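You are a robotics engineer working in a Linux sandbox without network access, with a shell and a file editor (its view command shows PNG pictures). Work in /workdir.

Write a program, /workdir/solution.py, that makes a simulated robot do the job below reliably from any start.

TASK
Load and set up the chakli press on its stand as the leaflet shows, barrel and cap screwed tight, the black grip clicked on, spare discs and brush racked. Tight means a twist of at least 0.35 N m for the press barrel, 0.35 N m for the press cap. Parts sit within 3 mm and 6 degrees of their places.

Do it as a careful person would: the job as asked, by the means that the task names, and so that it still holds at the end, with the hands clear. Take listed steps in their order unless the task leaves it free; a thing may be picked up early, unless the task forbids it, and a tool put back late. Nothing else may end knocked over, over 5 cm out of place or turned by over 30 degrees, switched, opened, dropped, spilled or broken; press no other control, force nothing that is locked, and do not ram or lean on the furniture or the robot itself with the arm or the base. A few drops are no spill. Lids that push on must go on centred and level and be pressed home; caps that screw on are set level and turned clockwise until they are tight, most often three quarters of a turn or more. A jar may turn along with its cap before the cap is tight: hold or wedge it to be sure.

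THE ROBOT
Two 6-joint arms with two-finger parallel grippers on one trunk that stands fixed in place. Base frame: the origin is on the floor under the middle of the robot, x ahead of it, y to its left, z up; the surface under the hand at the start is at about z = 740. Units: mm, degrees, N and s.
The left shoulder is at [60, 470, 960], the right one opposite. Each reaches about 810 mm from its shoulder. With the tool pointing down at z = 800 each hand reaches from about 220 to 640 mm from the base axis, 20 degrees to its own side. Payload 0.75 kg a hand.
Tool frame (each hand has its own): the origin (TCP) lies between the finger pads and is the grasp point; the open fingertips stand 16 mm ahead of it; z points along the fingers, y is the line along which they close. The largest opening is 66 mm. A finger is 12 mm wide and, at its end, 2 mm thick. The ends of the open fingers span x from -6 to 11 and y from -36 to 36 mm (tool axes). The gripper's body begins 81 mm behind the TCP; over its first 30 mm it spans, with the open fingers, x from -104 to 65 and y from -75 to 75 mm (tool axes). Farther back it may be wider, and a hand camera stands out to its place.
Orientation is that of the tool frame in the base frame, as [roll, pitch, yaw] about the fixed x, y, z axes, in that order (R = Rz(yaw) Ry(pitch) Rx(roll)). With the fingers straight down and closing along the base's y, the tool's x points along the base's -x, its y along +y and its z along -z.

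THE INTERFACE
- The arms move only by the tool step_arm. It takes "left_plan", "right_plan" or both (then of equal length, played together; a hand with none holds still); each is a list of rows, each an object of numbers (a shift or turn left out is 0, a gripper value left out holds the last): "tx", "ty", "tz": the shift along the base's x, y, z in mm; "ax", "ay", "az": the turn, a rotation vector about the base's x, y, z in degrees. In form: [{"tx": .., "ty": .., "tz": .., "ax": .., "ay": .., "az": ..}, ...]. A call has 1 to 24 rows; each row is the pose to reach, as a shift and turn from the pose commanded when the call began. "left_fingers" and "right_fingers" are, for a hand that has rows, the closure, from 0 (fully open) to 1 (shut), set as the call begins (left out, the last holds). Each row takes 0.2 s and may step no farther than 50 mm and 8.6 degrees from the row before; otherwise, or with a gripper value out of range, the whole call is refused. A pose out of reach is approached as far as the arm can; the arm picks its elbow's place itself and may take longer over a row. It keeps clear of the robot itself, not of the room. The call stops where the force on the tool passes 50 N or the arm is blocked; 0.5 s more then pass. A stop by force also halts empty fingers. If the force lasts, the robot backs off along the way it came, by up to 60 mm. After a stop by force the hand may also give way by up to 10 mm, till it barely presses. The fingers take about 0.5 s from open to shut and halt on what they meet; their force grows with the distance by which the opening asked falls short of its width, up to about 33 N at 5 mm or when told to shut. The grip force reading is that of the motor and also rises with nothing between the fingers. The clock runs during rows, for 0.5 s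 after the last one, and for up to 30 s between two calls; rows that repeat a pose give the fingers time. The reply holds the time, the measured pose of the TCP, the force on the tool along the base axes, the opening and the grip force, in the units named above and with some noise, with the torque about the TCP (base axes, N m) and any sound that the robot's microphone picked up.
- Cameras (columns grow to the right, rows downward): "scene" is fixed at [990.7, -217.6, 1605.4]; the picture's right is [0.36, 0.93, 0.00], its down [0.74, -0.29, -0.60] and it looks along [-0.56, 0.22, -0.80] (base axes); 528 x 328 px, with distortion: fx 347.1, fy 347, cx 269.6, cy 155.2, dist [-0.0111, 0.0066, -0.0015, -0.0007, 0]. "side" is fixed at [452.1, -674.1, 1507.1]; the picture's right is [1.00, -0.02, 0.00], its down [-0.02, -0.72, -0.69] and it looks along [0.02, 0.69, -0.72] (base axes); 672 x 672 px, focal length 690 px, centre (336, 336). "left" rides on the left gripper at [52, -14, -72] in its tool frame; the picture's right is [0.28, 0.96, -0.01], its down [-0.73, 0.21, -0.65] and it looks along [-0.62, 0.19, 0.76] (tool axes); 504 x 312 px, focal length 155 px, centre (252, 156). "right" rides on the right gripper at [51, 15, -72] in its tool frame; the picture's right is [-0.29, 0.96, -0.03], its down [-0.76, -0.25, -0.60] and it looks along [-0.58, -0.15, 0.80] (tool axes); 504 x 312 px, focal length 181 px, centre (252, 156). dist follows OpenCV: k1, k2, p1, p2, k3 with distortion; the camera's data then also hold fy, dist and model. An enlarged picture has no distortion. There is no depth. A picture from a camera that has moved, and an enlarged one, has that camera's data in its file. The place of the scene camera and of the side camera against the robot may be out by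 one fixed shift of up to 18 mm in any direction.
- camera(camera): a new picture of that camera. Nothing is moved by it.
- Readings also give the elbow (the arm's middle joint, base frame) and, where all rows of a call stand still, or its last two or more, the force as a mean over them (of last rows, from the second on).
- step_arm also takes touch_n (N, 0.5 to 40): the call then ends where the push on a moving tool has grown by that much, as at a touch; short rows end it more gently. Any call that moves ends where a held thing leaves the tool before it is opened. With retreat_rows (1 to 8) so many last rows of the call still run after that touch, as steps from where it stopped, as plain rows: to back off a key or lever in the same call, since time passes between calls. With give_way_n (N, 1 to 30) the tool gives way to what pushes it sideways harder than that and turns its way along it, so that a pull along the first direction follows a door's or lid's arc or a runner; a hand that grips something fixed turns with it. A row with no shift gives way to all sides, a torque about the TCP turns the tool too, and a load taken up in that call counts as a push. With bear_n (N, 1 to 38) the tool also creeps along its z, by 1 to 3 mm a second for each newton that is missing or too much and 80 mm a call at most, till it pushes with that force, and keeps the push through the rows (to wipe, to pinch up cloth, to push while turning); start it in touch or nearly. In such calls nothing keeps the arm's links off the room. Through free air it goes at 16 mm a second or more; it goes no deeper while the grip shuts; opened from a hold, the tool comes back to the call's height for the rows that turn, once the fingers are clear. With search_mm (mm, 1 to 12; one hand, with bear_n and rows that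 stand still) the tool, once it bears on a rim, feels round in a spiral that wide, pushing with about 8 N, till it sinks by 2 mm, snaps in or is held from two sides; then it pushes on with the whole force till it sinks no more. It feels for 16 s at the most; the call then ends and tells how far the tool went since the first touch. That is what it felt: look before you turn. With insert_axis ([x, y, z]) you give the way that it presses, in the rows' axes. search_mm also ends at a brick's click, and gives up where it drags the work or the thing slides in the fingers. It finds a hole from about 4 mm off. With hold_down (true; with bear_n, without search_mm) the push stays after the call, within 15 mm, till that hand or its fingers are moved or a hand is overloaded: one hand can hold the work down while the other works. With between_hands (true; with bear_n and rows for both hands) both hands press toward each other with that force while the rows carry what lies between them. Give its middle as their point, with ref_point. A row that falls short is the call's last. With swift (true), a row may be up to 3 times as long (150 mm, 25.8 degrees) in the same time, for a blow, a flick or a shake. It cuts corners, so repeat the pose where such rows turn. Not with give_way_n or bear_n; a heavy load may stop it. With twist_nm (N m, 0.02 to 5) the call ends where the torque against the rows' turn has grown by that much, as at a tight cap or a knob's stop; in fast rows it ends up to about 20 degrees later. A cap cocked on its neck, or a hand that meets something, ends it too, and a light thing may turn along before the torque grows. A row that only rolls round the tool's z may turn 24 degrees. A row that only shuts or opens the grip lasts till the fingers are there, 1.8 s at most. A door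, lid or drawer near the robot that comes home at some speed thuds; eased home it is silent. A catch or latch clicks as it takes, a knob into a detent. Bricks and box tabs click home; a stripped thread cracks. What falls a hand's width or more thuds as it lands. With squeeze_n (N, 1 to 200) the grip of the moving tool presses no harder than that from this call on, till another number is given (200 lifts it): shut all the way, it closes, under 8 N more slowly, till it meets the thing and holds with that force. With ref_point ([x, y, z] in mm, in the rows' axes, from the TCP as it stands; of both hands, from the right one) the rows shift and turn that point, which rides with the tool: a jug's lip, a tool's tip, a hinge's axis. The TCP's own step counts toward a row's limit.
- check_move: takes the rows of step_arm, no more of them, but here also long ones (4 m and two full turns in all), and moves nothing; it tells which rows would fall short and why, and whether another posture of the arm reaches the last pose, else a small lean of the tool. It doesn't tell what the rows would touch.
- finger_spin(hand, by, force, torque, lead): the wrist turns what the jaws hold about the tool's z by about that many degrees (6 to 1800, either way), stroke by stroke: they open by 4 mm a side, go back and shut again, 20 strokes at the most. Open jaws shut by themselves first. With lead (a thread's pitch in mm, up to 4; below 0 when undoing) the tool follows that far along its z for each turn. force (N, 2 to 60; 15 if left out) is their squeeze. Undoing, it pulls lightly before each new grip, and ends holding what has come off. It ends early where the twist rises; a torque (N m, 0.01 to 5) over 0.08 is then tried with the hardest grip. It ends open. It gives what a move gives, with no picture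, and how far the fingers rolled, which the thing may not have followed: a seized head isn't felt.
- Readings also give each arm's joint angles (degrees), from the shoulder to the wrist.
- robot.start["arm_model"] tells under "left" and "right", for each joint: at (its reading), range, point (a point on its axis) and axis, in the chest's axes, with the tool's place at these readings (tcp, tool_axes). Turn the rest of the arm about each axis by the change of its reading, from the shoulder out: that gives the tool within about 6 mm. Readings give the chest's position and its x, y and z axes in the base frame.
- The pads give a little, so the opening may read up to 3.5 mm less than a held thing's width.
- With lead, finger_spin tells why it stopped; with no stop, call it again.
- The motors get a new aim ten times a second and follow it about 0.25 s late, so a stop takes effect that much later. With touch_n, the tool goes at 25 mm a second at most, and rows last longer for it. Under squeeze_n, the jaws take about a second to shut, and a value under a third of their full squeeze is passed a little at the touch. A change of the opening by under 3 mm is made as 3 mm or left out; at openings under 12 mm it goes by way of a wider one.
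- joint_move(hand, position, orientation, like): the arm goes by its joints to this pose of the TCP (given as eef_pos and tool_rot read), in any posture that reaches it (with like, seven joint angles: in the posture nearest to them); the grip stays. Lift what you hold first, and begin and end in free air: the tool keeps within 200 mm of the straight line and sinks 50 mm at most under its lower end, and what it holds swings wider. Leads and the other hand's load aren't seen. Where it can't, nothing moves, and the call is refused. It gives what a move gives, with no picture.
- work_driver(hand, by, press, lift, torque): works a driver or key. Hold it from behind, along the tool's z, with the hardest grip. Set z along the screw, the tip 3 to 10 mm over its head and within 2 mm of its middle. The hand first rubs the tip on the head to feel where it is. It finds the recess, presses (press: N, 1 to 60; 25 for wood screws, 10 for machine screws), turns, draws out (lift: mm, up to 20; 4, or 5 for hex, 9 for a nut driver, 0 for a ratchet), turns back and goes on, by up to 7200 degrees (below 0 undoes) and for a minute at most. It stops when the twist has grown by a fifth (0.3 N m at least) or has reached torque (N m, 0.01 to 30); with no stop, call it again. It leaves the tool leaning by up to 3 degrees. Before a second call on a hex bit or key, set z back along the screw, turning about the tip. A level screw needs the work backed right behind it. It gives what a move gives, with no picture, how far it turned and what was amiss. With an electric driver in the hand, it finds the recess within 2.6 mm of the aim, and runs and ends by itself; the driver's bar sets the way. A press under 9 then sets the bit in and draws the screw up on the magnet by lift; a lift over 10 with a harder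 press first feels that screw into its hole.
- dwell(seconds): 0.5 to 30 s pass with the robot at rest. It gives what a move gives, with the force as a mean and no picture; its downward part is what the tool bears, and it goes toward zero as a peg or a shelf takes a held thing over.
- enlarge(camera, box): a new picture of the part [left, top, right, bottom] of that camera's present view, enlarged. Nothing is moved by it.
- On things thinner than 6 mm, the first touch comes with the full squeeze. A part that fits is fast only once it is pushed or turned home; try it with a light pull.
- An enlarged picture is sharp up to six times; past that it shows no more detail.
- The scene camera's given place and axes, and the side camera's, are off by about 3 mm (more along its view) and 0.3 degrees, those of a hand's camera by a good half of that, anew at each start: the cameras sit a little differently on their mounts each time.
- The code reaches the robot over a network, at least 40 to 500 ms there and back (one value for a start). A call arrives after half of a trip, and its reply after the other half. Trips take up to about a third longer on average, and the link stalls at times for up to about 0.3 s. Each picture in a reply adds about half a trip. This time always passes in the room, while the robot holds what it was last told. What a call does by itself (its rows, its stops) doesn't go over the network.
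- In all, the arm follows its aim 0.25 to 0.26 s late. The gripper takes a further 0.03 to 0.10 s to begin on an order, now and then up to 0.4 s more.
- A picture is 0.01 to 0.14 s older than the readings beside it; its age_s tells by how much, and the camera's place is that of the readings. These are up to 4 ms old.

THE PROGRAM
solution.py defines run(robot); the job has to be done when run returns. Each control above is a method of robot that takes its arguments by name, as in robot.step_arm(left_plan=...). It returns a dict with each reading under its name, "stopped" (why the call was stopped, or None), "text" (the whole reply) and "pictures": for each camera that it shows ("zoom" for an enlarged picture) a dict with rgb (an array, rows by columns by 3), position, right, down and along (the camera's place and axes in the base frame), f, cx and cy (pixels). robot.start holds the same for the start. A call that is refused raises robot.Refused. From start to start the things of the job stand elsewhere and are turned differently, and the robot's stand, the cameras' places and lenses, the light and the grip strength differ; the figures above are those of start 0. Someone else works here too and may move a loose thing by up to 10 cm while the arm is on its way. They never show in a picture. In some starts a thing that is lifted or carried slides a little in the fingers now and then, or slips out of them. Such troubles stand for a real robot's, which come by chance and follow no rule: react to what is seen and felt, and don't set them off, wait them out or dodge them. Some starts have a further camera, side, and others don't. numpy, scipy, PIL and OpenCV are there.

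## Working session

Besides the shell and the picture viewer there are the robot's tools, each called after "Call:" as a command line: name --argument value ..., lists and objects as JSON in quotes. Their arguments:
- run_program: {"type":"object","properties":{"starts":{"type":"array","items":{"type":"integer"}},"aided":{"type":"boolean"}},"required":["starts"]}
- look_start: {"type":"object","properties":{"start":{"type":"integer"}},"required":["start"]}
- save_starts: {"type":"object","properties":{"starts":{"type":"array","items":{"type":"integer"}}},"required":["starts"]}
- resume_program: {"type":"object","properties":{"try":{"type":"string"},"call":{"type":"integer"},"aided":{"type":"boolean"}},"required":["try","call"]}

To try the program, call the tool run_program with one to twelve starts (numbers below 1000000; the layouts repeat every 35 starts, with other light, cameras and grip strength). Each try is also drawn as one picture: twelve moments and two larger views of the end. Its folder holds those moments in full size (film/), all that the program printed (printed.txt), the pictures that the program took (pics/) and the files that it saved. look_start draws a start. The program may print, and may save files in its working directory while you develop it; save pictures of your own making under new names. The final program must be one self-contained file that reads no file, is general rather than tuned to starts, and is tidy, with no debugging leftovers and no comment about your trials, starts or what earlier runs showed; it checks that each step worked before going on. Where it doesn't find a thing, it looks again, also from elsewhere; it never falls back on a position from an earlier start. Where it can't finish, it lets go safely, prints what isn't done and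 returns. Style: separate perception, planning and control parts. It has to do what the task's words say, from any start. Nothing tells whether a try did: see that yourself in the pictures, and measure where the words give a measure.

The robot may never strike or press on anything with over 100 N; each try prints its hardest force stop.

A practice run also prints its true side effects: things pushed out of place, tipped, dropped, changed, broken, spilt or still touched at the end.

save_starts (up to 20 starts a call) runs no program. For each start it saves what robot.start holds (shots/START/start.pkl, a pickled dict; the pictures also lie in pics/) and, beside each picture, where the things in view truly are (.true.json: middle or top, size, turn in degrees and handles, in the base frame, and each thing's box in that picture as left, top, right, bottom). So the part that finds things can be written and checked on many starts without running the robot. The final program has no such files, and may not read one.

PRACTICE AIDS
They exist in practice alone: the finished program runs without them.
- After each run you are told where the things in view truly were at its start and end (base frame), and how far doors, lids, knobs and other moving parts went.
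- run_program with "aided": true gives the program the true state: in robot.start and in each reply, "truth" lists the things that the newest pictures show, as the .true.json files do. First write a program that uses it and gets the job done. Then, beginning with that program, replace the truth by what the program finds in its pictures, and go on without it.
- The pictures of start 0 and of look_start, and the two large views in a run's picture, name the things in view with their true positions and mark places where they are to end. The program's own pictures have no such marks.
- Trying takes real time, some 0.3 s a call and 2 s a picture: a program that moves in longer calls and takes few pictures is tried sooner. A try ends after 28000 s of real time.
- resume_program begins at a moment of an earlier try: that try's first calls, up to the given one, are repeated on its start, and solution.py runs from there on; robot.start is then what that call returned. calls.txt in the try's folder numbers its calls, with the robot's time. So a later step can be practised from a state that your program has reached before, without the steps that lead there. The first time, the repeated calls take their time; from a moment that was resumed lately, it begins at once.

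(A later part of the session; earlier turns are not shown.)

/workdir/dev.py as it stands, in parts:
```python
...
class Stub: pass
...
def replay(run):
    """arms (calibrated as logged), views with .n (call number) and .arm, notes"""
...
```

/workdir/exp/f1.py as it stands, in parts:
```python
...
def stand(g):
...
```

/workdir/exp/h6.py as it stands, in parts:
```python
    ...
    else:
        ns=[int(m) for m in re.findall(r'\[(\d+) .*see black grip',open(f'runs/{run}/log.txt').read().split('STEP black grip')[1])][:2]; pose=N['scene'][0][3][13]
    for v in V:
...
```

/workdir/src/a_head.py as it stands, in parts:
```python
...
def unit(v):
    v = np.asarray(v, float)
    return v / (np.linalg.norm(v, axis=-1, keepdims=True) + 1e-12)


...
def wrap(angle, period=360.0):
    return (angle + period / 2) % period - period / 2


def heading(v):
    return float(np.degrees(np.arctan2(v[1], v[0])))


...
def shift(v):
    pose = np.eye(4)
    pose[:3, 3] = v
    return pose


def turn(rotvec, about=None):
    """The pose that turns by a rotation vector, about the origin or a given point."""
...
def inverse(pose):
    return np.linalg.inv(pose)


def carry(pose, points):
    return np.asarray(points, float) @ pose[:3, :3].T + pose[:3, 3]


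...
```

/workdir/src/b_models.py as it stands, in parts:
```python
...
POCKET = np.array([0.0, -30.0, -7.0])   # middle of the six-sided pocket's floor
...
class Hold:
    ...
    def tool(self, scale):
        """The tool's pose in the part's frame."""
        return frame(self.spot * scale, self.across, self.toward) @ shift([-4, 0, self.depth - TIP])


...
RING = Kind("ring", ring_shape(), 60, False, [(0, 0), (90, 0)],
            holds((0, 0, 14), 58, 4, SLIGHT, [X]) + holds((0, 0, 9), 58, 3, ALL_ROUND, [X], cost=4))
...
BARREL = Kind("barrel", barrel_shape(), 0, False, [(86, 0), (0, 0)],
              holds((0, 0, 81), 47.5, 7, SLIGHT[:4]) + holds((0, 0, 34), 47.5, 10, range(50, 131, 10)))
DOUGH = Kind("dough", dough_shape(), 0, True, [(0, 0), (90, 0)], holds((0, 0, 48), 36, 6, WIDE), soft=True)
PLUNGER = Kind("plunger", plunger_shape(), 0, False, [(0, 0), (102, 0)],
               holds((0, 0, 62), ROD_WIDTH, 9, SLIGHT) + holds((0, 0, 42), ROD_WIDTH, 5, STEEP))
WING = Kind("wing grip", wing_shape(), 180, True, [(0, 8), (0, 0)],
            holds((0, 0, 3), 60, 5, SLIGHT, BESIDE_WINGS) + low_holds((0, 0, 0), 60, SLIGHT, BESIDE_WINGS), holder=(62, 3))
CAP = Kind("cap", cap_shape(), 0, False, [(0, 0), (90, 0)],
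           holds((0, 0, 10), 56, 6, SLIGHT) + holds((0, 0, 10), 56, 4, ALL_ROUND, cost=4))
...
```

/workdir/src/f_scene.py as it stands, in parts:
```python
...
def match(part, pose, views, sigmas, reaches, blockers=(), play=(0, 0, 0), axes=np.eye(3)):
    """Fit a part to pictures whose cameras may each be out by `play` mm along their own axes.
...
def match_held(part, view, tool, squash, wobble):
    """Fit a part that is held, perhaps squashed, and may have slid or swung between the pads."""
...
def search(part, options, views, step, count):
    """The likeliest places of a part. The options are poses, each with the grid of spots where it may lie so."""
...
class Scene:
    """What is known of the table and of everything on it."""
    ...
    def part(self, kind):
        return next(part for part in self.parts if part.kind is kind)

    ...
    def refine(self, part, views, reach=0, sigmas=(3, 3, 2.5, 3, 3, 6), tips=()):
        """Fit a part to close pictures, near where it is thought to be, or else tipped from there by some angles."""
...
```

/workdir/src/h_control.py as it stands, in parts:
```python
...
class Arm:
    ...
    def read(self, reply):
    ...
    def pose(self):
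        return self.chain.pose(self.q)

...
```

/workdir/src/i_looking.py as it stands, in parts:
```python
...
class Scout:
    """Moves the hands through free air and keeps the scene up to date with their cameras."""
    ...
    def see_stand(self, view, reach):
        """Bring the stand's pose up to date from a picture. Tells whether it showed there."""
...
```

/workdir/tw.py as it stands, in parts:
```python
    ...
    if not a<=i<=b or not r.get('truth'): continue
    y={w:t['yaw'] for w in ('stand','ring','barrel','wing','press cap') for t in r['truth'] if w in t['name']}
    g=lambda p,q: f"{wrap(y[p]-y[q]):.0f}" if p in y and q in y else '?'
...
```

```bash
cd /workdir && cat src/f_scene.py src/i_looking.py | cut -c1-170
```

```text
# ============================================================================ perception: the things on the table

class Part:
    """One thing of the job, at the scale of this press."""

    def __init__(self, kind, scale):
        self.kind, self.name, self.scale = kind, kind.name, scale
        self.shape = kind.shape.scaled(scale)
        corners = self.shape.corners
        self.middle = (corners.min(axis=0) + corners.max(axis=0)) / 2
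        self.pose = None
        self.mounted = False    # whether it rides on the stand
        turns = [turn(Z * a) for a in np.arange(0, 360, kind.period or 10)]
        flips = [np.eye(4), turn(X * 180, self.middle)][:1 + kind.reversible]
        self.symmetries = np.array([a @ b for b in flips for a in turns])

    @property
    def centre(self):
        return carry(self.pose, self.middle)

    def resting(self, tilt=0, height=0):
        """Its pose when it lies with this tilt, its middle over the origin."""
        pose = turn(Y * tilt) @ shift(-self.middle)
        return shift(Z * (height - carry(pose, self.shape.corners)[:, 2].min())) @ pose

    def ways_to_lie(self, tilt, height=0, step=12):
        """Its poses when it lies with this tilt, turned every way in steps of so many degrees."""
        period = (180 if self.kind.reversible else 360) if tilt else self.kind.period
        return [turn(Z * yaw) @ self.resting(tilt, height) for yaw in np.arange(0, period or 1, step)]

    def ways_to_fall(self):
        """Its poses in every attitude, its middle at the origin."""
        return [turn(Z * yaw) @ turn(Y * tilt) @ turn(Z * spin) @ shift(-self.middle)
                for tilt in range(0, 91 if self.kind.reversible else 181, 15)
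                for yaw in np.linspace(0, 360, int(28 * np.sin(np.radians(tilt))) + 1, endpoint=False)
                for spin in range(0, self.kind.period or 1, 15)]

    def settled(self, pose, tolerance=3):
        """A pose that is nearly one of rest, made exactly so."""
        for tilt, _ in self.kind.rests:
            for wanted in (tilt, 180 - tilt)[:1 + self.kind.reversible]:
                excess = angle_between(pose[:3, 2], Z) - wanted
                if abs(excess) < tolerance:
                    return turn(unit(np.cross(pose[:3, 2], Z)) * excess, carry(pose, self.middle)) @ pose
        return pose

    def offset(self, pose, other):
        """How far apart two poses of this part are, in mm and in degrees, its symmetries aside."""
        tilt = angle_between(pose[:3, 2], other[:3, 2])
        angle = min(tilt, 180 - tilt) if self.kind.reversible else tilt
        if self.kind.period:
            angle = min(length(difference(alike, other)[3:]) for alike in pose @ self.symmetries)
        return length(carry(pose - other, self.middle)), angle

    def solids(self):
        return [carry(self.pose, hull.corners) for hull, _ in self.shape.solids]

    def screens(self, pose):
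        """The shape and pose of the holder that may hide its foot, if it stands as it does in one."""
        (radius, height), (tilt, raised) = self.kind.holder, self.kind.rests[0]
        if height <= raised or abs(angle_between(pose[:3, 2], Z) - tilt) > 20:
            return []
        foot = [*carry(pose, self.middle)[:2], carry(pose, self.shape.corners)[:, 2].min()]
        return [(Shape(50).prism(polygon(radius, -5, 8), height + 5), shift(foot))]

    def overlaps(self, pose, other):
        def reaches_into(a, a_pose, b, b_pose):
            core = np.vstack([a.middle] + [0.6 * hull.corners + 0.4 * hull.corners.mean(axis=0) for hull, _ in a.shape.solids])
            return b.shape.distance(carry(inverse(b_pose) @ a_pose, core)).min() < (8 if a.kind is b.kind else 0)
        return reaches_into(self, pose, other, other.pose) or reaches_into(other, other.pose, self, pose)


@dataclass(eq=False)
class Match:
    """Where pictures put a part: `score` is the share of its edges that they bear out, `shown` their length."""
    pose: np.ndarray
    score: float = 0.0
    shown: float = 0.0

    @property
    def good(self):
        return self.score > 0.42 and self.shown > 40

    @property
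    def evidence(self):
        return (self.score - 0.4) * np.sqrt(self.shown)

    @property
    def sure(self):
        return self.score > 0.6 and self.evidence > 7


def match(part, pose, views, sigmas, reaches, blockers=(), play=(0, 0, 0), axes=np.eye(3)):
    """Fit a part to pictures whose cameras may each be out by `play` mm along their own axes.

    `sigmas` tell how far it may be shifted along, and turned about, the axes; `blockers` may hide it.
    """
    middle = carry(pose, part.middle)

    def placed(x):
        return shift(axes @ x[:3]) @ turn(axes @ x[3:6], middle) @ pose

    def sight(number, view):
        back = inverse(view.pose)
        return Sight(view, part.shape, lambda x: shift(x[6 + 3 * number:][:3]) @ back @ placed(x),
                     [(shape, back @ place, 0.3) for shape, place in blockers])

    sights = [sight(*numbered) for numbered in enumerate(views)]
    fit = fit_edges(sights, np.r_[sigmas, np.tile(play, len(views))], reaches)
    return Match(placed(fit.unknowns), fit.score, fit.counts.sum() * part.shape.spacing)


def match_held(part, view, tool, squash, wobble):
    """Fit a part that is held, perhaps squashed, and may have slid or swung between the pads."""
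    flatten = tool @ np.diag([1, squash, 1, 1]) @ inverse(tool)
    view.blockers = [blocker for blocker in view.blockers if blocker[0] is not part.shape]

    def fit_from(pose):
        return match(part, pose, [view], [2, 0.5, 2, wobble, 4, wobble], [4, 2.5, 1.5, 1, 0.7], axes=tool[:3, :3])

    found = fit_from(flatten @ part.pose)
    if found.score < 0.62:
        swung = [turn(tool[:3, 1] * angle, carry(tool, Z * 8)) @ flatten @ part.pose for angle in range(-36, 37, 12)]
        slid = [shift(s) @ pose for pose in swung for s in likely_shifts(view, part.shape, pose, 10, 1, tool[:3, ::2])]
        found = max([found] + [fit_from(pose) for pose in slid],
                    key=lambda other: (other.score - (0.25 if other is found else 0.3)) * other.shown)
    show("held", [Contour(view, part.shape, inverse(view.pose) @ found.pose)], f"{found.score:.2f}")  # DEV
    found.pose = inverse(flatten) @ found.pose
    found.pose = frame(found.pose[:3, 3], found.pose[:3, 1], found.pose[:3, 2])
    return found


def best_views(part, pose, views, count=3):
    """The views that show most of a part."""
    sparse = part.shape.thinned(60)
    shares = []
    for view in views:
        seen_as = inverse(view.pose) @ pose
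        contour = Contour(view, sparse, seen_as) if view.contains(view.project(carry(seen_as, part.middle)), -30) else ()
        shares.append(len(contour) and len(contour) / contour.total)
    return [views[i] for i in np.argsort(shares)[::-1][:count] if shares[i] > 0.5]


def landings(part, spots, step):
    """Each attitude of a part, with a grid of spots on the ground raised so that it just touches the ground there."""
    ground, (rows, columns) = np.pad(spots[..., 2], 20, mode="edge"), spots.shape[:2]
    for pose in part.ways_to_fall():
        points = carry(pose, part.shape.thinned(100).creases[:, :3])
        cells = (0.85 * points[:, :2] / step).round().astype(int) + 20
        heights = [ground[i:i + rows, j:j + columns] - z for (i, j), z in zip(cells, points[:, 2])]
        yield pose, np.dstack([spots[..., :2], np.max(heights, axis=0)])


def search(part, options, views, step, count):
    """The likeliest places of a part. The options are poses, each with the grid of spots where it may lie so."""
    sparse = part.shape.thinned(100)
    guesses = [(score, shift(spots[row, column]) @ pose) for pose, spots in options
               for score, row, column in summits(vote(views, sparse, pose, spots, step, 160), 3, count)]
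    tried, matches = [], []
    for _, pose in sorted(guesses, key=lambda guess: -guess[0]):
        if len(tried) < count and all(length(carry(pose - p, part.middle)) > 2.5 * step
                                      or part.offset(pose, p)[1] > 25 for p in tried):
            tried.append(pose)
            if chosen := best_views(part, pose, views):
                found = match(part, pose, chosen, [5, 5, 4, 6, 6, 12], [7, 4, 2.5, 1.5], part.screens(pose), (1, 1, 0))
                found.score -= max(0.0, echo(part, found.pose, chosen) - 0.25)
                matches.append(found)
    return matches


def echo(part, pose, views):
    """How well a part also fits when slid on by its own size: so it does where only a long edge was matched."""
    size, sparse = np.ptp(part.shape.corners, axis=0).max(), part.shape.thinned(100)
    ways = [sign * way for way in (pose[:3, 2], unit(np.cross(pose[:3, 2] + 1e-3 * X, Z))) for sign in (1, -1)]
    supports = [np.concatenate([Contour(view, sparse, inverse(view.pose) @ shift(way * size) @ pose).support(0.9)
                                for view in views]) for way in ways]
    return max(support.sum() / (len(support) + 10) for support in supports)


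def find_board(views, stand, side, top):
    """The board to one side of the stand: the corners of its top."""
    shape = Shape(5).prism(rectangle(-152, 152, -120, 120, -BOARD_HEIGHT), BOARD_HEIGHT)
    spots = grid(340, 580, -100, 100, 8) + [0, stand[1, 3] + side * 280, top]
    guesses = [(score, shift(spots[row, column]) @ turn(Z * yaw)) for yaw in range(-24, 25, 3)
               for score, row, column in summits(vote(views, shape.thinned(150), turn(Z * yaw), spots, 14, 900), 2, 1)]
    boards = []
    for _, pose in sorted(guesses, key=lambda guess: -guess[0])[:4]:
        def placed(x):
            return nudged(pose, [*x[:3], 0, 0, x[3]]) @ np.diag([1 + x[4], 1 + x[5], 1, 1])
        sights = [Sight(view, shape, lambda x, back=inverse(view.pose): back @ placed(x)) for view in views]
        fit = fit_edges(sights, [20, 20, 2, 5, 0.04, 0.04], [20, 12, 6, 3, 2])
        oddness = np.maximum(np.abs(fit.unknowns[4:]) - 0.07, 0).sum()
        boards.append((fit.score - 4 * oddness, carry(placed(fit.unknowns), shape.corners[4:])))
    return max(boards, key=lambda board: board[0])[1]


def find_table_edge(views, height, things):
    """The table's near edge, as a pose whose x axis points onto the table. `things` are points known to be on it."""
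    shape = Shape(8).line(-Y * 400, Y * 400)
    shape.solids.append((Hull(rectangle(1, 2, -400, 400, -2), rectangle(1, 2, -400, 400, -1)), None))
    edges = []
    for yaw in np.arange(-14, 14.1, 0.5):
        pose = turn(Z * yaw)
        nearest = carry(inverse(pose), things)[:, 0].min()
        spots = grid(nearest - 120, nearest + 10, 0, 0, 3) + Z * height
        edges += [(score, shift(spots[row, 0]) @ pose)
                  for score, row, _ in summits(vote(views, shape, pose, spots, 4, 900), 2, 1)]
    score, pose = max(edges, key=lambda edge: edge[0])
    say("table edge", score, pose[0, 3], heading(pose[:, 0]))  # DEV
    return pose if score > 0.55 else shift([things[:, 0].min(), 0, height])


class Scene:
    """What is known of the table and of everything on it."""

    def __init__(self, stand_pose, scale):
        self.scale = scale
        self.stand = Part(STAND, scale)
        self.stand.pose = stand_pose
        self.table = stand_pose[2, 3] - STAND_HEIGHT * scale
        self.parts = [Part(kind, scale) for kind in
                      [DISC] * len(SLOTS) + [RING, STAR, BARREL, DOUGH, PLUNGER, WING, CAP, GRIP, BRUSH]]
        self.boards, self.holders, self.edge = [], [], None

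    def part(self, kind):
        return next(part for part in self.parts if part.kind is kind)

    def known(self, *but):
        return [part for part in [self.stand, *self.parts] if part.pose is not None and part not in but]

    def missing(self):
        return [part for part in self.parts if part.pose is None]

    def move_stand(self, pose):
        change = pose @ inverse(self.stand.pose)
        for part in self.known():
            if part.mounted or part is self.stand:
                part.pose = change @ part.pose

    def chart(self, views):
        """Find the boards and the table's edge."""
        self.boards = [find_board(views, self.stand.pose, side, self.table + BOARD_HEIGHT) for side in (1, -1)]
        self.edge = find_table_edge(views, self.table, np.vstack(self.boards + self.stand.solids()))

    def note_holders(self):
        """Mark the room that the rack, blocks and holder take under and beside the parts that came on them."""
        for part in self.known(self.stand):
            radius, height = part.kind.holder
            if radius:
                self.holders.append(polygon(radius, self.table + BOARD_HEIGHT + height, 12, centre=part.centre))

    def ground(self, spots):
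        """The spots, set on the table, on a board or on the stand."""
        spots = spots * [1, 1, 0] + Z * self.table
        for corners, height in zip([self.stand.solids()[0], *self.boards], [STAND_HEIGHT * self.scale] + 2 * [BOARD_HEIGHT]):
            inside = Hull(corners + Z * 50, corners - Z * 50).distance(spots.reshape(-1, 3)) < 0
            spots[inside.reshape(spots.shape[:-1]), 2] = self.table + height
        return spots

    def sunk(self, part, pose):
        """How far a part at a pose reaches below the ground there."""
        corners = carry(pose, part.shape.corners)
        return (self.ground(0.8 * corners + 0.2 * carry(pose, part.middle)) - corners)[:, 2].max()

    def plausible(self, part, found):
        """Whether a part could be where it was found: over the table, not sunk into it, and clear of the others.

        A sure find may reach into the place of another part, which it will have pushed aside.
        """
        centre = carry(found.pose, part.middle)
        return (carry(inverse(self.edge), centre)[0] > 0 and self.sunk(part, found.pose) < 6 + 10 * (part.kind is not DISC)
                and all(length(other.centre - centre) > 12 for other in self.known(part))
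                and not any(part.overlaps(found.pose, other) for other in self.known(part)
                            if other.kind is part.kind or not found.sure))

    def offers(self, views, leeway, area=(220, 720, -600, 620), step=5):
        """Finds for the missing parts. By `leeway`, these lie as usual (0), at rest (1) or anyhow (2)."""
        spots, offers = self.ground(grid(*area, step)), []
        for part in {part.name: part for part in self.missing()}.values():
            count = 9 * sum(other.kind is part.kind for other in self.parts) + 4 * leeway ** 2
            options = landings(part, spots, step) if leeway == 2 else [
                (pose, spots) for rest in part.kind.rests[:1 + leeway] for pose in part.ways_to_lie(*rest)]
            offers += [(found, part.kind) for found in search(part, options, views, step, count)
                       if found.score > (0.45 if leeway else 0.55)]
        return offers

    def adopt(self, offers):
        """Place missing parts by the best offers that are plausible, using those up. Returns the parts and finds."""
        adopted = []
        for found, kind in sorted(offers, key=lambda offer: -offer[0].evidence):
            part = next((part for part in self.missing() if part.kind is kind), None)
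            if part and self.plausible(part, found):
                part.pose = part.settled(found.pose)
                say("found", part.name, part.centre, part.pose[:3, 2], found.score, found.evidence)  # DEV
                offers.remove((found, kind))
                adopted.append((part, found))
        return adopted

    def reconsider(self, part, views):
        """Give a part the attitude, about where it was found, that close pictures bear out best."""
        x, y, _ = part.centre
        spots = self.ground(grid(x - 54, x + 54, y - 54, y + 54, 3))
        finds = [found for found in search(part, landings(part, spots, 3), views, 3, 12) if self.plausible(part, found)]
        part.pose = max([Match(part.pose), *finds], key=lambda found: found.evidence).pose

    def neighbours(self, part, *but):
        return [other for other in self.known(part, *but) if length(other.centre - part.centre) < 170]

    def refine(self, part, views, reach=0, sigmas=(3, 3, 2.5, 3, 3, 6), tips=()):
        """Fit a part to close pictures, near where it is thought to be, or else tipped from there by some angles."""
        def best_of(poses):
            return max((match(part, pose, views, sigmas, [4, 2.5, 1.5, 1], others + part.screens(pose), play)
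                        for pose in poses), key=lambda found: found.evidence)

        others = [(other.shape, other.pose) for other in self.neighbours(part)]
        play = (0.5, 0.5, 1) if len(views) > 1 else (0, 0, 1)
        shifts = [np.zeros(3)]
        if reach:
            ray = unit(part.centre - views[-1].pose[:3, 3])
            across = likely_shifts(views[-1], part.shape, part.pose, reach, 2)
            shifts += [5 * ray, -5 * ray, *across] if sigmas[2] else [s - ray * s[2] / ray[2] for s in across]
        found = best_of(shift(s) @ part.pose for s in shifts)
        if tips and found.score < 0.6:
            tipped = best_of(part.pose @ turn(axis * angle) for angle in tips for axis in polygon(1, 0, 8))
            found = tipped if tipped.score > max(0.5, found.score + 0.05) else found
        show(part.name, [Contour(views[-1], part.shape, inverse(views[-1].pose) @ found.pose)], f"{found.score:.2f}")  # DEV
        say("  see", part.name, found.score, int(found.shown), carry(found.pose - part.pose, part.middle), difference(found.pose, part.pose)[3:])  # DEV
        return found


# ============================================================================ control: moving and looking

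class Scout:
    """Moves the hands through free air and keeps the scene up to date with their cameras."""

    def __init__(self, robot):
        self.arms = [Arm(robot, name) for name in ("left", "right")]
        self.scene = self.planner = self.active = None

    def travel(self, arm, goal, speed=200):
        """Bring a tool to a pose, with the other arm out of the way."""
        if self.active is not arm:
            self.park()
            arm.jump(arm.chain.solve(parking(arm)))     # a stop of either arm resets the commands of both
            self.active = arm
        path = np.linspace(arm.q, arm.chain.solve(goal), 20)
        if self.planner:
            rise, path = self.planner.route(arm, goal)
            if len(rise) > 1:
                arm.follow(rise, speed, rest=0)     # in a call of its own, or the soft joints would cut the corner
        arm.follow(path, speed)
        if not arm.command_known or length((arm.pose - goal)[:3, 3]) > 9:
            say("resync", arm.command_known, difference(arm.pose, goal))  # DEV
            arm.jump(path[-1])

    def park(self):
        if self.active:
            arm = self.active
            self.travel(arm, parking(arm))
            if arm.load:
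                arm.load.pose = arm.pose @ inverse(arm.grasp)
            self.active = None

    def view_from(self, arm, pose, points=None, margin=0):
        self.travel(arm, pose)
        return arm.look(points, margin)

    def get_bearings(self):
        """Calibrate both arms on the stand, then find everything else."""
        for arm in self.arms:
            arm.jump(arm.chain.solve(parking(arm)))
        for _ in range(3):
            calibration = Calibration(self.arms)
            if all(self.calibrate(arm, calibration) for arm in self.arms):
                break
        else:
            raise Stuck("the stand was not found")
        note("cal", calibration.stand, calibration.scale, {a.name: (a.offsets, a.mount) for a in self.arms})  # DEV
        views = self.survey()
        self.scene = Scene(calibration.stand, calibration.scale)
        self.scene.chart(views)
        self.planner = Planner(self.scene, self.arms)
        note("survey", None)  # DEV
        if not self.recognise(views, anyhow=False):
            self.find_missing()
        self.scene.note_holders()
        note("scene", self.scene.boards, self.scene.edge, [p.pose for p in self.scene.parts])  # DEV

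    def calibrate(self, arm, calibration):
        def add_view(point, distance, yaw, lean, margin):
            pose = viewpoint(arm, point, distance, yaw, lean)
            if pose is not None:
                calibration.add_stand(arm, self.view_from(arm, pose, point, margin))

        self.travel(arm, shift([480, arm.side * 400, 930]) @ DOWN)
        views = []
        for gap in (20, WIDEST):
            arm.set_gap(gap)
            views.append(arm.look(arm.pose[:3, 3], gap / 2 + 14))
        calibration.add_fingers(arm, views)
        for y, yaw in ((0, 40), (120, 0), (-120, 70)):
            if calibration.stand is None:
                add_view(np.array([460, y, TABLE_ROUGHLY]), 380, yaw * arm.side, 0, 190)
        if calibration.stand is None:
            return False
        for station in ((400, 0, 40), (260, 0, 0), (240, 80, 0), (240, 155, 0), (230, 0, 30), (240, -80, 0), (240, -155, 0)):
            add_view(calibration.stand[:3, 3], *station, 115)
        return calibration.review(arm)

    def survey(self, yaw=0):
        """Pictures of the whole table from above."""
        views = []
        for arm in sorted(self.arms, key=lambda arm: arm is not self.active):
            for y, rows in ((140, (280, 400, 520, 640)), (420, (640, 520, 400, 280))):
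                for x in rows:
                    spot = np.array([x, y * arm.side, TABLE_ROUGHLY + 20])
                    pose = viewpoint(arm, spot, 360, yaw - heading(spot - arm.chain.shoulder))
                    if pose is not None:
                        views.append(self.view_from(arm, pose, spot, 135))
        return views

    def handier(self, point, bonus=0):
        """The empty hand that is nearer to a point, with a bonus (mm) for the one that is at work."""
        return min((arm for arm in self.arms if not arm.load),
                   key=lambda arm: length(point - arm.chain.shoulder) - bonus * (arm is self.active))

    def inspect(self, *parts):
        """See the stand, and parts on it from two sides or four. Tells whether they all show about where they should."""
        for afresh in (False, True):
            options = [(*self.planner.vantages(arm, parts[0], afresh), arm) for arm in self.arms]
            _, poses, arm = min(options, key=lambda option: option[0] - 12 * ((option[2] is self.active) != afresh))
            views = []
            for pose in poses:
                self.travel(arm, pose)
                if not views and not self.check_stand(arm):
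                    raise Mishap("the stand has moved")
                views.append([arm.look(np.vstack(part.solids()), 8) for part in parts])
            finds = [self.scene.refine(part, own, tips=(5, 10, 22)) for part, own in zip(parts, zip(*views))]
            if finds and all(found.good for found in finds):
                for part, found in zip(parts, finds):
                    part.pose = found.pose
                return True
        return False

    def views_of(self, point, distance, stations, margin):
        """Pictures of a point from several (yaw, lean)."""
        arm = self.handier(point, 120)
        poses = [viewpoint(arm, point, distance, *station) for station in stations]
        return [self.view_from(arm, pose, point, margin) for pose in poses if pose is not None]

    def recognise(self, views, anyhow, **area):
        """Find missing parts in pictures, and in the close ones of doubtful finds. Tells whether none is missing now."""
        scene = self.scene
        for leeway in range(2 + anyhow):
            offers = scene.offers(views, leeway, **area)
            for _ in range(3):
                doubtful = [part for part, found in scene.adopt(offers) if anyhow or found.evidence < 9]
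                close = [view for part in sorted(doubtful, key=lambda part: part.centre[1])
                         for view in self.confirm(part, anyhow)]
                if close:
                    offers += scene.offers(close, 0, **area)
        return not scene.missing()

    def confirm(self, part, anyhow):
        """Take close pictures of a part that was found from afar; if it does not show in them, it is missing again."""
        scene, close = self.scene, self.views_of(part.centre, 220, [(0, 0), (70, 25)], 60)
        if anyhow:
            scene.reconsider(part, close)
        found = scene.refine(part, close, 8) if close else Match(part.pose)
        found.score += part.kind.ragged
        shows = found.evidence > 1.7 and found.shown > 90 * len(close) and scene.plausible(part, found)
        part.pose = part.settled(found.pose) if shows else None
        return close

    def find_missing(self, fell_at=None):
        """Search for the parts whose place is not known: where they fell or their fellows are, then all over."""
        scene, fell = self.scene, fell_at is not None
        hints = [fell_at] if fell else [part.centre for part in scene.known() if part.kind is scene.missing()[0].kind]
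        if hints:
            x, y, _ = np.median(hints, axis=0)
            views = [view for step in ((-70, 0), (0, 70), (70, 0), (0, -70)) for view in
                     self.views_of(np.array([x + step[0], y + step[1], scene.table + 20]), 330, [(0, 0)], 130)]
            if self.recognise(views, anyhow=fell, area=(x - 160, x + 160, y - 160, y + 160)):
                return
        for yaw, anyhow in ((40, fell), (-40, fell), (80, True)):
            if self.recognise(self.survey(yaw), anyhow):
                return
        raise Stuck("not found: " + ", ".join(part.name for part in scene.missing()))

    def refind(self, part, near=None):
        near = part.centre if near is None else near
        part.pose, part.mounted = None, False
        self.find_missing(near)

    def see_stand(self, view, reach):
        """Bring the stand's pose up to date from a picture. Tells whether it showed there."""
        scene = self.scene
        blockers = [(part.shape, part.pose) for part in scene.neighbours(scene.stand)]
        pose, fit = fit_in_view(view, scene.stand.shape, scene.stand.pose, [reach, reach, 1.5, 0, 0, reach / 2],
                                reach, blockers)
        show("stand", [Contour(view, scene.stand.shape, inverse(view.pose) @ pose, [(s, inverse(view.pose) @ p, .8) for s, p in blockers])], f"{fit.score:.2f}")  # DEV
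        say("  see stand", fit.score, fit.counts, fit.unknowns[[0, 1, 2, 5]])  # DEV
        if fit.score < 0.5 or fit.counts[0] < 50:
            return False
        scene.move_stand(pose)
        return True

    def check_stand(self, arm):
        """See the stand from where a hand is, else from farther off. Tells whether it is about where it was."""
        stand, before, here = self.scene.stand, self.scene.stand.pose, arm.pose
        seen = self.see_stand(arm.look(np.vstack(stand.solids())), 8)
        if not seen:
            self.refind_stand()
        stayed = stand.offset(stand.pose, before)[0] < 10
        if stayed and not seen:
            self.travel(arm, here, 120)
        return stayed

    def refind_stand(self):
        scene = self.scene
        for station in ((0, 0), (70, 10), (-70, 10)):
            for view in self.views_of(scene.stand.pose[:3, 3], 380, [station], 190):
                if self.see_stand(view, 25):
                    return
                pose, fit = spot_stand(view, scene.stand.shape)
                if fit.score > 0.6:
                    scene.move_stand(shift([*pose[:2, 3], scene.stand.pose[2, 3]]) @ turn(Z * heading(pose[:, 0])))
                    if self.see_stand(view, 25):
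                        return
        raise Stuck("the stand was not found")
```

```bash
cd /workdir && cat devhead.py devtail.py; ls exp; cat dd.py
```

```text
import os
os.environ['OPENBLAS_NUM_THREADS']='1'; os.environ['OMP_NUM_THREADS']='1'
SKIP_DISCS=False

# ---- development wrapper
import pickle as _pk, time as _tm, traceback as _tb
np.set_printoptions(precision=2,suppress=True,linewidth=200)
class _Rec:
    def __init__(s,robot):
        s._r=robot; s.start=robot.start; s.Refused=robot.Refused; s.f=open('log.pkl','wb'); s.n=0; s.clock=0; s.truth={}; s.last=robot.start
        s.t=open('log.txt','w'); s.put('start',{},robot.start)
    def put(s,n,k,r):
        r=dict(r)
        if r.get('pictures'): r['pictures']={c:{**p,'rgb':cv2.imencode('.png',np.ascontiguousarray(p['rgb']),[16,1])[1].tobytes()} for c,p in r['pictures'].items()}
        _pk.dump((n,k,r),s.f); s.f.flush()
    def __getattr__(s,n):
        def f(**k):
            s.n+=1
            try: r=getattr(s._r,n)(**k)
            except s.Refused as e:
                s.put(n,k,{'refused':str(e)}); say('REFUSED',n,str(e)[:200]); raise
            s.put(n,k,r); s.clock=r.get('clock',s.clock); s.last=r
            if r.get('stopped'): say('STOPPED',n,r['stopped'])
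            for l in r.get('text','').split('\n'):
                if any(w in l.lower() for w in ('sound','heard','thud','click','crack')): say('SOUND',l[:200])
            return r
        return f
def note(kind,*a): _pk.dump(('note',kind,a),REC.f)
def say(*a): print(f'[{REC.n} {REC.clock:.0f}s cpu{_tm.process_time():.0f}]',*[round(float(x),2) if isinstance(x,(float,np.floating)) else x for x in a],file=REC.t,flush=True)
def show(tag,contours,text=''):
    v=contours[0].view; im=v.rgb.copy()
    for c in contours:
        for u,s in zip(c.pixels,c.support()): cv2.circle(im,tuple((u*16).astype(int)),12,(0,255,0) if s>.4 else (255,0,255),-1,cv2.LINE_AA,4)
    cv2.putText(im,f'{REC.n} {tag} {text}',(3,14),0,.45,(0,255,255),1); os.makedirs('ov',exist_ok=True)
    cv2.imwrite(f'ov/{REC.n:04d}_{tag.replace(" ","_")}.jpg',im[...,::-1],[1,85])
_run=run
def run(robot):
    global REC
    cv2.setNumThreads(1)
    REC=_Rec(robot)
    try: _run(REC)
    except Exception:
        say(_tb.format_exc()); print('CRASH',_tb.format_exc()[-300:])
    import resource
    say('END mem',resource.getrusage(0).ru_maxrss//1024)
base.py
c1.py
d1.py
drop.py
dz.py
e1.py
e2.py
e3.py
e4.py
e5.py
e6.py
e7.py
e8.py
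f1.py
f2.py
f3.py
f4.py
f5.py
f6.py
f7.py
g1.py
g2.py
g3.py
g4.py
g5.py
g6.py
gain.py
geo.py
h1.py
h2.py
h2b.py
h2c.py
h3.py
h4.py
h5.py
h6.py
hard
k1.py
k2.py
layouts
map.py
nd.py
p1.py
p2.py
p3.py
p4.py
q1.py
sag.py
seestat.py
slip.py
standfits.pkl
standfits2.pkl
t1.py
import sys,re; from dev import *
for d in sorted(sum((glob.glob(f'runs/{p}*') for p in sys.argv[1:]),[])):
    prev=None;i=-1;hist=[]
    for n,k,r in readlog(d,False):
        if n=='note': continue
        i+=1
        if n!='step_arm': continue
        T={t['name']:t for t in r.get('truth') or []}
        if 'dough roll' not in T or 'press barrel' not in T: continue
        o=np.array(T['dough roll']['centre'])-T['press barrel']['centre']
        h='left' if 'left_plan' in k else 'right'
        if prev and length(o[:2])<6 and o[2]<0:
            P=rpose(r,h); ax=unit(P[:3,0]*[1,1,0]); ay=np.cross(-Z,ax)
            print(d[5:],i,h[0],'lean',round(np.degrees(np.arcsin(P[2,0]))),'before',prev[0],'tilt',prev[1],'after',o[:2],'|%.1f|'%length(o[:2]),'d tool',np.array([(o-prev[0])@ax,(o-prev[0])@ay]).round(1),'gap',prev[2],r[h+'_finger_gap'],'size',T['dough roll']['size'][0]); break
        prev=(o,T['dough roll']['tilt'],r[h+'_finger_gap'])
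```

```bash
cd /workdir && cat > exp/b1.py <<'EOF'
"""error of (held - barrel) for variants of the barrel's fit"""
import sys,re; sys.path.insert(0,'/workdir'); from dev import *
import dev
dev.say=lambda *a:None
KIND={'wing':WING,'press cap':CAP,'plunger':PLUNGER,'dough':DOUGH}
VAR=[(1.5,1.5,0,0,0,2),(1.5,1.5,.5,0,0,2),(1.5,1.5,1.5,0,0,2),(1.5,1.5,1.5,.7,.7,2)]
for run in sys.argv[1:]:
    L=open(f'runs/{run}/log.txt').read().split('\n'); E=[];held=None;sits=None;look=False
    for l in L:
        if m:=re.search(r'SITS press barrel \[(.*?)\]',l): sits=np.array(m[1].split(),float)
        if m:=re.match(r'\[(\d+) .*held (wing|press cap|plunger|dough)',l): held=(int(m[1]),m[2])
        if 'lookout' in l: look=True
        if m:=re.match(r'\[(\d+) .*see stand',l): st=int(m[1])
        if (m:=re.match(r'\[(\d+) .*see (press )?barrel',l)) and look and held and int(m[1])-held[0]<7: E.append((held,st,int(m[1]),sits))
        if 'STEP' in l: look=False; held=None
        if m:=re.search(r'SITS barrel \[(.*?)\]',l): sits=np.array(m[1].split(),float)
        if m:=re.match(r'\[(\d+) .*held (cap)',l): held=(int(m[1]),'press cap')
    if not E: continue
    A,V,N=replay(run); W={v.n:v for v in V}; scale=N['cal'][0][2]
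    for (h,name),st,b,sits in E:
        try:
            T={t['name']:t for v in (W[st],W[b],W[h]) for t in v.truth}
            ts=[t for n,t in T.items() if 'stand' in n and 'leaf' not in n][0]; tb=T['press barrel']; th=[t for t in W[h].truth if name in t['name']][0]
        except Exception as e: continue
        sc=Scene(N['cal'][0][1],scale); y0=heading(sc.stand.pose[:,0]); yaw=y0+wrap(2*(ts['yaw']-y0))/2
        sc.stand.pose=shift([*ts['centre'][:2],sc.stand.pose[2,3]])@turn(Z*yaw)
        B=sc.part(BARREL); B.pose=sc.stand.pose@shift(sits*scale); B.mounted=True
        R=sc.part(RING); R.pose=sc.stand.pose@shift([*sits[:2]*scale,POCKET[2]*scale]); R.mounted=True
        if name in('wing','press cap'): P=sc.part(PLUNGER); P.pose=B.pose@shift(Z*58.2*scale); P.mounted=True
        if name=='press cap': P=sc.part(WING); P.pose=B.pose@shift(Z*70.2*scale); P.mounted=True
        H=sc.part(KIND[name]); H.pose=shift(th['centre'])@turn(Z*th['yaw'])@shift(-H.middle)
        v=W[h]; a=v.arm; tool=v.pose@inverse(a.mount)
        for _ in range(2):
            f=match_held(H,v,tool,min(1,(v.gap+1)/(36*scale)) if name=='dough' else 1,0 if name=='dough' else 1.5); H.pose=f.pose
        rel=inverse(v.pose)@H.pose; eh=H.centre-th['centre']; H.pose=None
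        for n in (st,b): W[n].blockers.append((H.shape,rel,1.0))
        s=Stub(); s.scene=sc; Scout.see_stand(s,W[st],8)
        ax=unit(tool[:3,0]*[1,1,0]); F=np.c_[ax,np.cross(-Z,ax),Z]
        out=[]
        for sg in VAR:
            g=sc.refine(B,[W[b]],sigmas=sg); top=carry(g.pose,Z*88*scale)-Z*44*scale
            out.append([*((eh-(top-tb['centre']))@F),g.score])
        out.append([*((eh-(B.centre-tb['centre']))@F),0])
        print(json.dumps([run,b,name,round(np.degrees(np.arcsin(tool[2,0]))),round(f.score,2),np.round(out,2).tolist()]),flush=True)
EOF
sed -n 1,215p src/h_control.py; time python exp/b1.py 038_start15
```

```text
# ============================================================================ control

ROW_TIME = 0.2
ROW_KEYS = ("tx", "ty", "tz", "ax", "ay", "az")
STIFFNESS = np.array([1.2, 4.5, 4.5, 1.3, 4.5, 0.17])   # N m for each degree that a joint trails its command


class Mishap(Exception):
    """Something went otherwise than planned; the step can be tried again."""


class Stuck(Exception):
    """The job cannot go on."""


class Lag:
    """Learns how far each joint stays behind its command: by its load and by the way that it last turned."""

    def __init__(self):
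        # per joint: constant, times load, times direction, times direction and load
        self.terms = np.array([[0, 0, 0.12, 0], [0, -0.13, 0.28, 0.056], [0, -0.10, 0, 0.07],
                               [0, -0.8, 0, 0], [0, -0.55, 0.11, 0], [0, 0, 0.08, 0]], float)
        self.spread = np.array([np.diag([0.08, s, 0.08, s]) ** 2 for s in (0, 0.02, 0.02, 0.3, 0.2, 0.3)])

    @staticmethod
    def features(load, direction):
        return np.stack([np.ones_like(load), load, direction, direction * np.abs(load)], axis=-1)

    def predict(self, load, direction):
        return (self.features(load, direction) * self.terms).sum(axis=-1)

    def learn(self, load, direction, lag, joints):
        for j in joints:
            f = self.features(load, direction)[j]
            self.spread[j] += np.diag([0.004, 0, 0.004, 0]) ** 2
            gain = self.spread[j] @ f / (f @ self.spread[j] @ f + 0.22 ** 2)
            self.terms[j] += gain * (lag[j] - f @ self.terms[j])
            self.spread[j] -= np.outer(gain, f @ self.spread[j])


class Arm:
    """One arm with its gripper and camera. Postures and poses are the true ones, as far as calibration knows."""

    def __init__(self, robot, name):
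        self.robot, self.name = robot, name
        self.chain = Chain(robot.start["arm_model"][name], robot.start[f"{name}_eef_pos"])
        self.side = np.sign(self.chain.shoulder[1])
        self.offsets = np.zeros(6)
        self.read(robot.start)
        self.lens = View(robot.start["pictures"][name])
        self.mount = inverse(self.pose) @ self.lens.pose
        self.command = self.measured
        self.command_known = False
        self.direction = np.zeros(6)
        self.lag = Lag()
        self.snapped = False            # whether a snap has been heard since this was last cleared
        self.load = self.hold = None    # the part in the hand, and how it was taken
        self.grasp = None               # the tool's pose in that part's frame

    def read(self, reply):
        def value(key):
            return np.array(reply[f"{self.name}_{key}"], float)
        q = value("joint angles")[JOINTS] * self.chain.signs
        roll, pitch, yaw = value("tool_rot")
        pose = shift(value("eef_pos")) @ turn(Z * yaw) @ turn(Y * pitch) @ turn(X * roll)
        miss = np.r_[difference(pose, self.chain.pose(q)), np.zeros(6)]
        weights = np.repeat([0.4, 1, 1], [3, 3, 6])
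        slopes = np.r_[self.chain.jacobian(q), np.eye(6)] * weights[:, None]
        self.measured = q + np.linalg.lstsq(slopes, miss * weights, rcond=None)[0]
        self.gap, self.force, self.torque = float(value("finger_gap")), value("ft_force"), value("ft_torque")

    @property
    def q(self):
        return self.measured + self.offsets

    @property
    def pose(self):
        return self.chain.pose(self.q)

    def call(self, control, **arguments):
        try:
            reply = getattr(self.robot, control)(**arguments)
        except self.robot.Refused as refusal:
            raise Mishap(f"the {self.name} arm refused a move: {refusal}") from None
        self.read(reply)
        self.snapped |= "snap" in reply["text"].partition("heard")[2]
        return reply

    def send(self, commands, **options):
        """Run one row for each commanded posture."""
        for batch in np.array_split(commands, -(-len(commands) // 24)):
            start = self.chain.pose(self.command)
            rows = [dict(zip(ROW_KEYS, difference(pose, start).round(3).tolist())) for pose in self.chain.pose(batch)]
            reply = self.call("step_arm", **{f"{self.name}_plan": rows}, **options)
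            self.command = batch[-1]
            if reply["stopped"]:
                self.forget_command()
                if "twist_nm" not in options:
                    raise Mishap(f"the {self.name} arm was stopped: {reply['stopped']}")
                break
        return reply

    def forget_command(self):
        """After the robot has set the command by itself, take it to be where the arm rests."""
        self.direction = np.zeros(6)
        self.command = self.commands_for(self.q, self.direction)
        self.command_known = False

    def commands_for(self, postures, directions):
        return postures - self.offsets + self.lag.predict(self.chain.weight_torques(postures), directions)

    def follow(self, path, speed, rest=1, learn=True, force=None, **options):
        """Move through postures that lie close together, easing in and out, perhaps exerting a force."""
        before = self.q
        postures = timed(self.chain, np.vstack([before, path]), speed)
        directions = []
        for step in np.diff(np.vstack([before, postures]), axis=0):
            self.direction = np.where(np.abs(step) > 0.04 / len(postures), np.sign(step), self.direction)
            directions.append(self.direction)
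        commands = self.commands_for(postures, np.array(directions))
        if force is not None:
            commands, learn = commands + self.chain.torques(postures[-1], force) / STIFFNESS, False
        reply = self.send(short_steps(self.chain, [self.command, *commands, *[commands[-1]] * rest]), **options)
        note("lag", self.name, self.q, self.direction, self.command - self.measured, postures[-1], self.q - before, speed, self.command_known and learn)  # DEV
        if np.abs(self.q - postures[-1]).max() > 3.5:
            self.command_known = False
        if learn and self.command_known:
            moved = np.flatnonzero((self.q - before) * self.direction > 0.08)
            self.lag.learn(self.chain.weight_torques(self.q), self.direction, self.command - self.measured, moved)
        return reply

    def jump(self, q):
        """Go to a posture in free air by the joints, which also tells where the command stands."""
        self.direction = np.sign(q - self.q)
        command = self.commands_for(q, self.direction)
        m = self.chain.pose(command)
        angles = np.degrees([np.arctan2(m[2, 1], m[2, 2]), -np.arcsin(m[2, 0]), np.arctan2(m[1, 0], m[0, 0])])
        like = np.insert(command * self.chain.signs, 2, 0)
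        reply = self.call("joint_move", hand=self.name, position=m[:3, 3].tolist(), orientation=angles.tolist(),
                          like=like.tolist())
        self.command, self.command_known = command, not reply["stopped"]

    def line_to(self, pose, speed, **options):
        return self.follow(straight(self.chain, self.pose, pose), speed, **options)

    def exert(self, pose, push=0.0, twist=0.0):
        """Push down (N) and twist clockwise (N m) on what keeps the tool at a pose; with neither, relax there."""
        q, self.direction = self.chain.solve(pose), np.zeros(6)
        command = self.commands_for(q, self.direction) + self.chain.torques(q, -Z * push, -Z * twist) / STIFFNESS
        return self.send(short_steps(self.chain, [self.command, (self.command + command) / 2, command]))

    def look(self, points=None, margin=0):
        """A picture by the hand's camera, enlarged to what lies within a margin (mm) of some points."""
        camera, size = self.pose @ self.mount, self.lens.size
        middle, half = size / 2, size / 2
        if points is not None:
            seen = carry(inverse(camera), np.reshape(points, (-1, 3)))
            pixels = self.lens.project(np.r_[seen + (X + Y) * margin, seen - (X + Y) * margin]).clip(0, size)
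            half = size / 2 * max((np.ptp(pixels, axis=0) / size).max(), 1 / 5)
            middle = np.clip((pixels.min(axis=0) + pixels.max(axis=0)) / 2, half, size - half)
        box = np.r_[middle - half, middle + half].round().astype(int).tolist()
        view = View(self.robot.enlarge(camera=self.name, box=box)["pictures"]["zoom"])
        view.joints = self.measured
        if self.load:
            self.load.pose = self.pose @ inverse(self.grasp)
        return self.seat(view, self.pose)

    def seat(self, view, tool):
        """Give a picture the pose of this arm's camera for a pose of the tool, with all that the hand hides."""
        view.pose = tool @ self.mount
        view.blockers = [(fingers_shape(round(self.gap)), inverse(self.mount), 1.0)]
        if self.load:
            view.blockers.append((self.load.shape, inverse(self.grasp @ self.mount), 1.0))
        return view

    def set_gap(self, gap, rows=2, **options):
        closure = float(np.clip(1 - gap / WIDEST, 0, 1))
        return self.send(np.tile(self.command, (rows, 1)), **{f"{self.name}_fingers": closure}, **options)

    def widen(self, gap):
        """Open the fingers in the least steps that they make, so that they strike nothing hard."""
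        for step in np.linspace(self.gap, gap, max(1, int((gap - self.gap) / 3.2)) + 1)[1:]:
            self.set_gap(step, rows=2)


def straight(chain, start, end):
    """Postures along the straight way between two poses."""
    six = difference(end, start)
    count = int(max(length(six[:3]) / 8, length(six[3:]) / 4)) + 1
    return chain.solve(chain.within_reach([nudged(start, six * (i + 1) / count) for i in range(count)], 18))


def row_lengths(chain, postures, longest, widest):
    """The steps between postures, counted in rows of the given length (mm) and turn (degrees)."""
    poses = chain.pose(postures)
    steps = np.array([difference(b, a) for a, b in zip(poses, poses[1:])])
    return np.maximum(np.linalg.norm(steps[:, :3], axis=1) / longest, np.linalg.norm(steps[:, 3:], axis=1) / widest)


def timed(chain, path, speed):
    """One posture for each row along a path, at this speed (mm/s) between a slow start and a slow end."""
    lengths = row_lengths(chain, path, speed * ROW_TIME, min(7.0, speed / 8))
    marks = np.r_[0, np.cumsum(np.maximum(lengths, np.abs(np.diff(path, axis=0)).max(axis=1) / 10) + 1e-9)]
    rows = np.arange(int(marks[-1] + min(2.2, 2.5 * marks[-1])) + 1)
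    pace = np.minimum(1, np.minimum((rows + 1) / 2, (rows[::-1] + 0.5) / 3.2))
    return np.array([np.interp(np.cumsum(pace) / pace.sum() * marks[-1], marks, joint) for joint in path.T]).T


def short_steps(chain, commands):
    """The commands after the first, with more put in where a row would step too far."""
    commands = np.array(commands)
    counts = row_lengths(chain, commands, 48, 8.3).astype(int) + 1
    return np.vstack([np.linspace(a, b, n + 1)[1:] for a, b, n in zip(commands, commands[1:], counts)])
["038_start15", 479, "dough", 30, 0.32, [[5.11, 3.74, -4.74, 0.66], [5.12, 3.76, -4.79, 0.66], [5.1, 3.77, -4.92, 0.66], [4.88, 3.7, -4.95, 0.68], [5.54, 4.01, -4.74, 0.0]]]
["038_start15", 574, "plunger", 80, 0.67, [[-2.61, 1.84, 0.92, 0.66], [-2.49, 1.76, 0.78, 0.66], [-2.14, 1.64, 0.39, 0.65], [-2.02, 1.52, 0.27, 0.65], [-2.04, 0.56, 0.92, 0.0]]]
["038_start15", 615, "wing", -32, 0.44, [[7.57, -3.76, 2.81, 0.66], [5.96, -3.47, 1.94, 0.68], [5.23, -3.34, 1.59, 0.69], [5.39, -3.34, 1.8, 0.69], [4.82, -3.74, 2.81, 0.0]]]
["038_start15", 646, "wing", -44, 0.42, [[9.73, -4.0, 2.3, 0.68], [7.21, -3.55, 1.57, 0.72], [6.93, -3.5, 1.5, 0.73], [7.0, -3.45, 1.56, 0.73], [6.41, -3.91, 2.3, 0.0]]]
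["038_start15", 679, "wing", -53, 0.55, [[12.28, -3.44, 1.1, 0.66], [12.24, -3.44, 1.07, 0.66], [12.24, -3.44, 1.07, 0.66], [12.25, -3.38, 1.08, 0.66], [11.28, -3.6, 1.1, 0.0]]]
real	0m2.492s
user	0m2.325s
sys	0m0.148s
```

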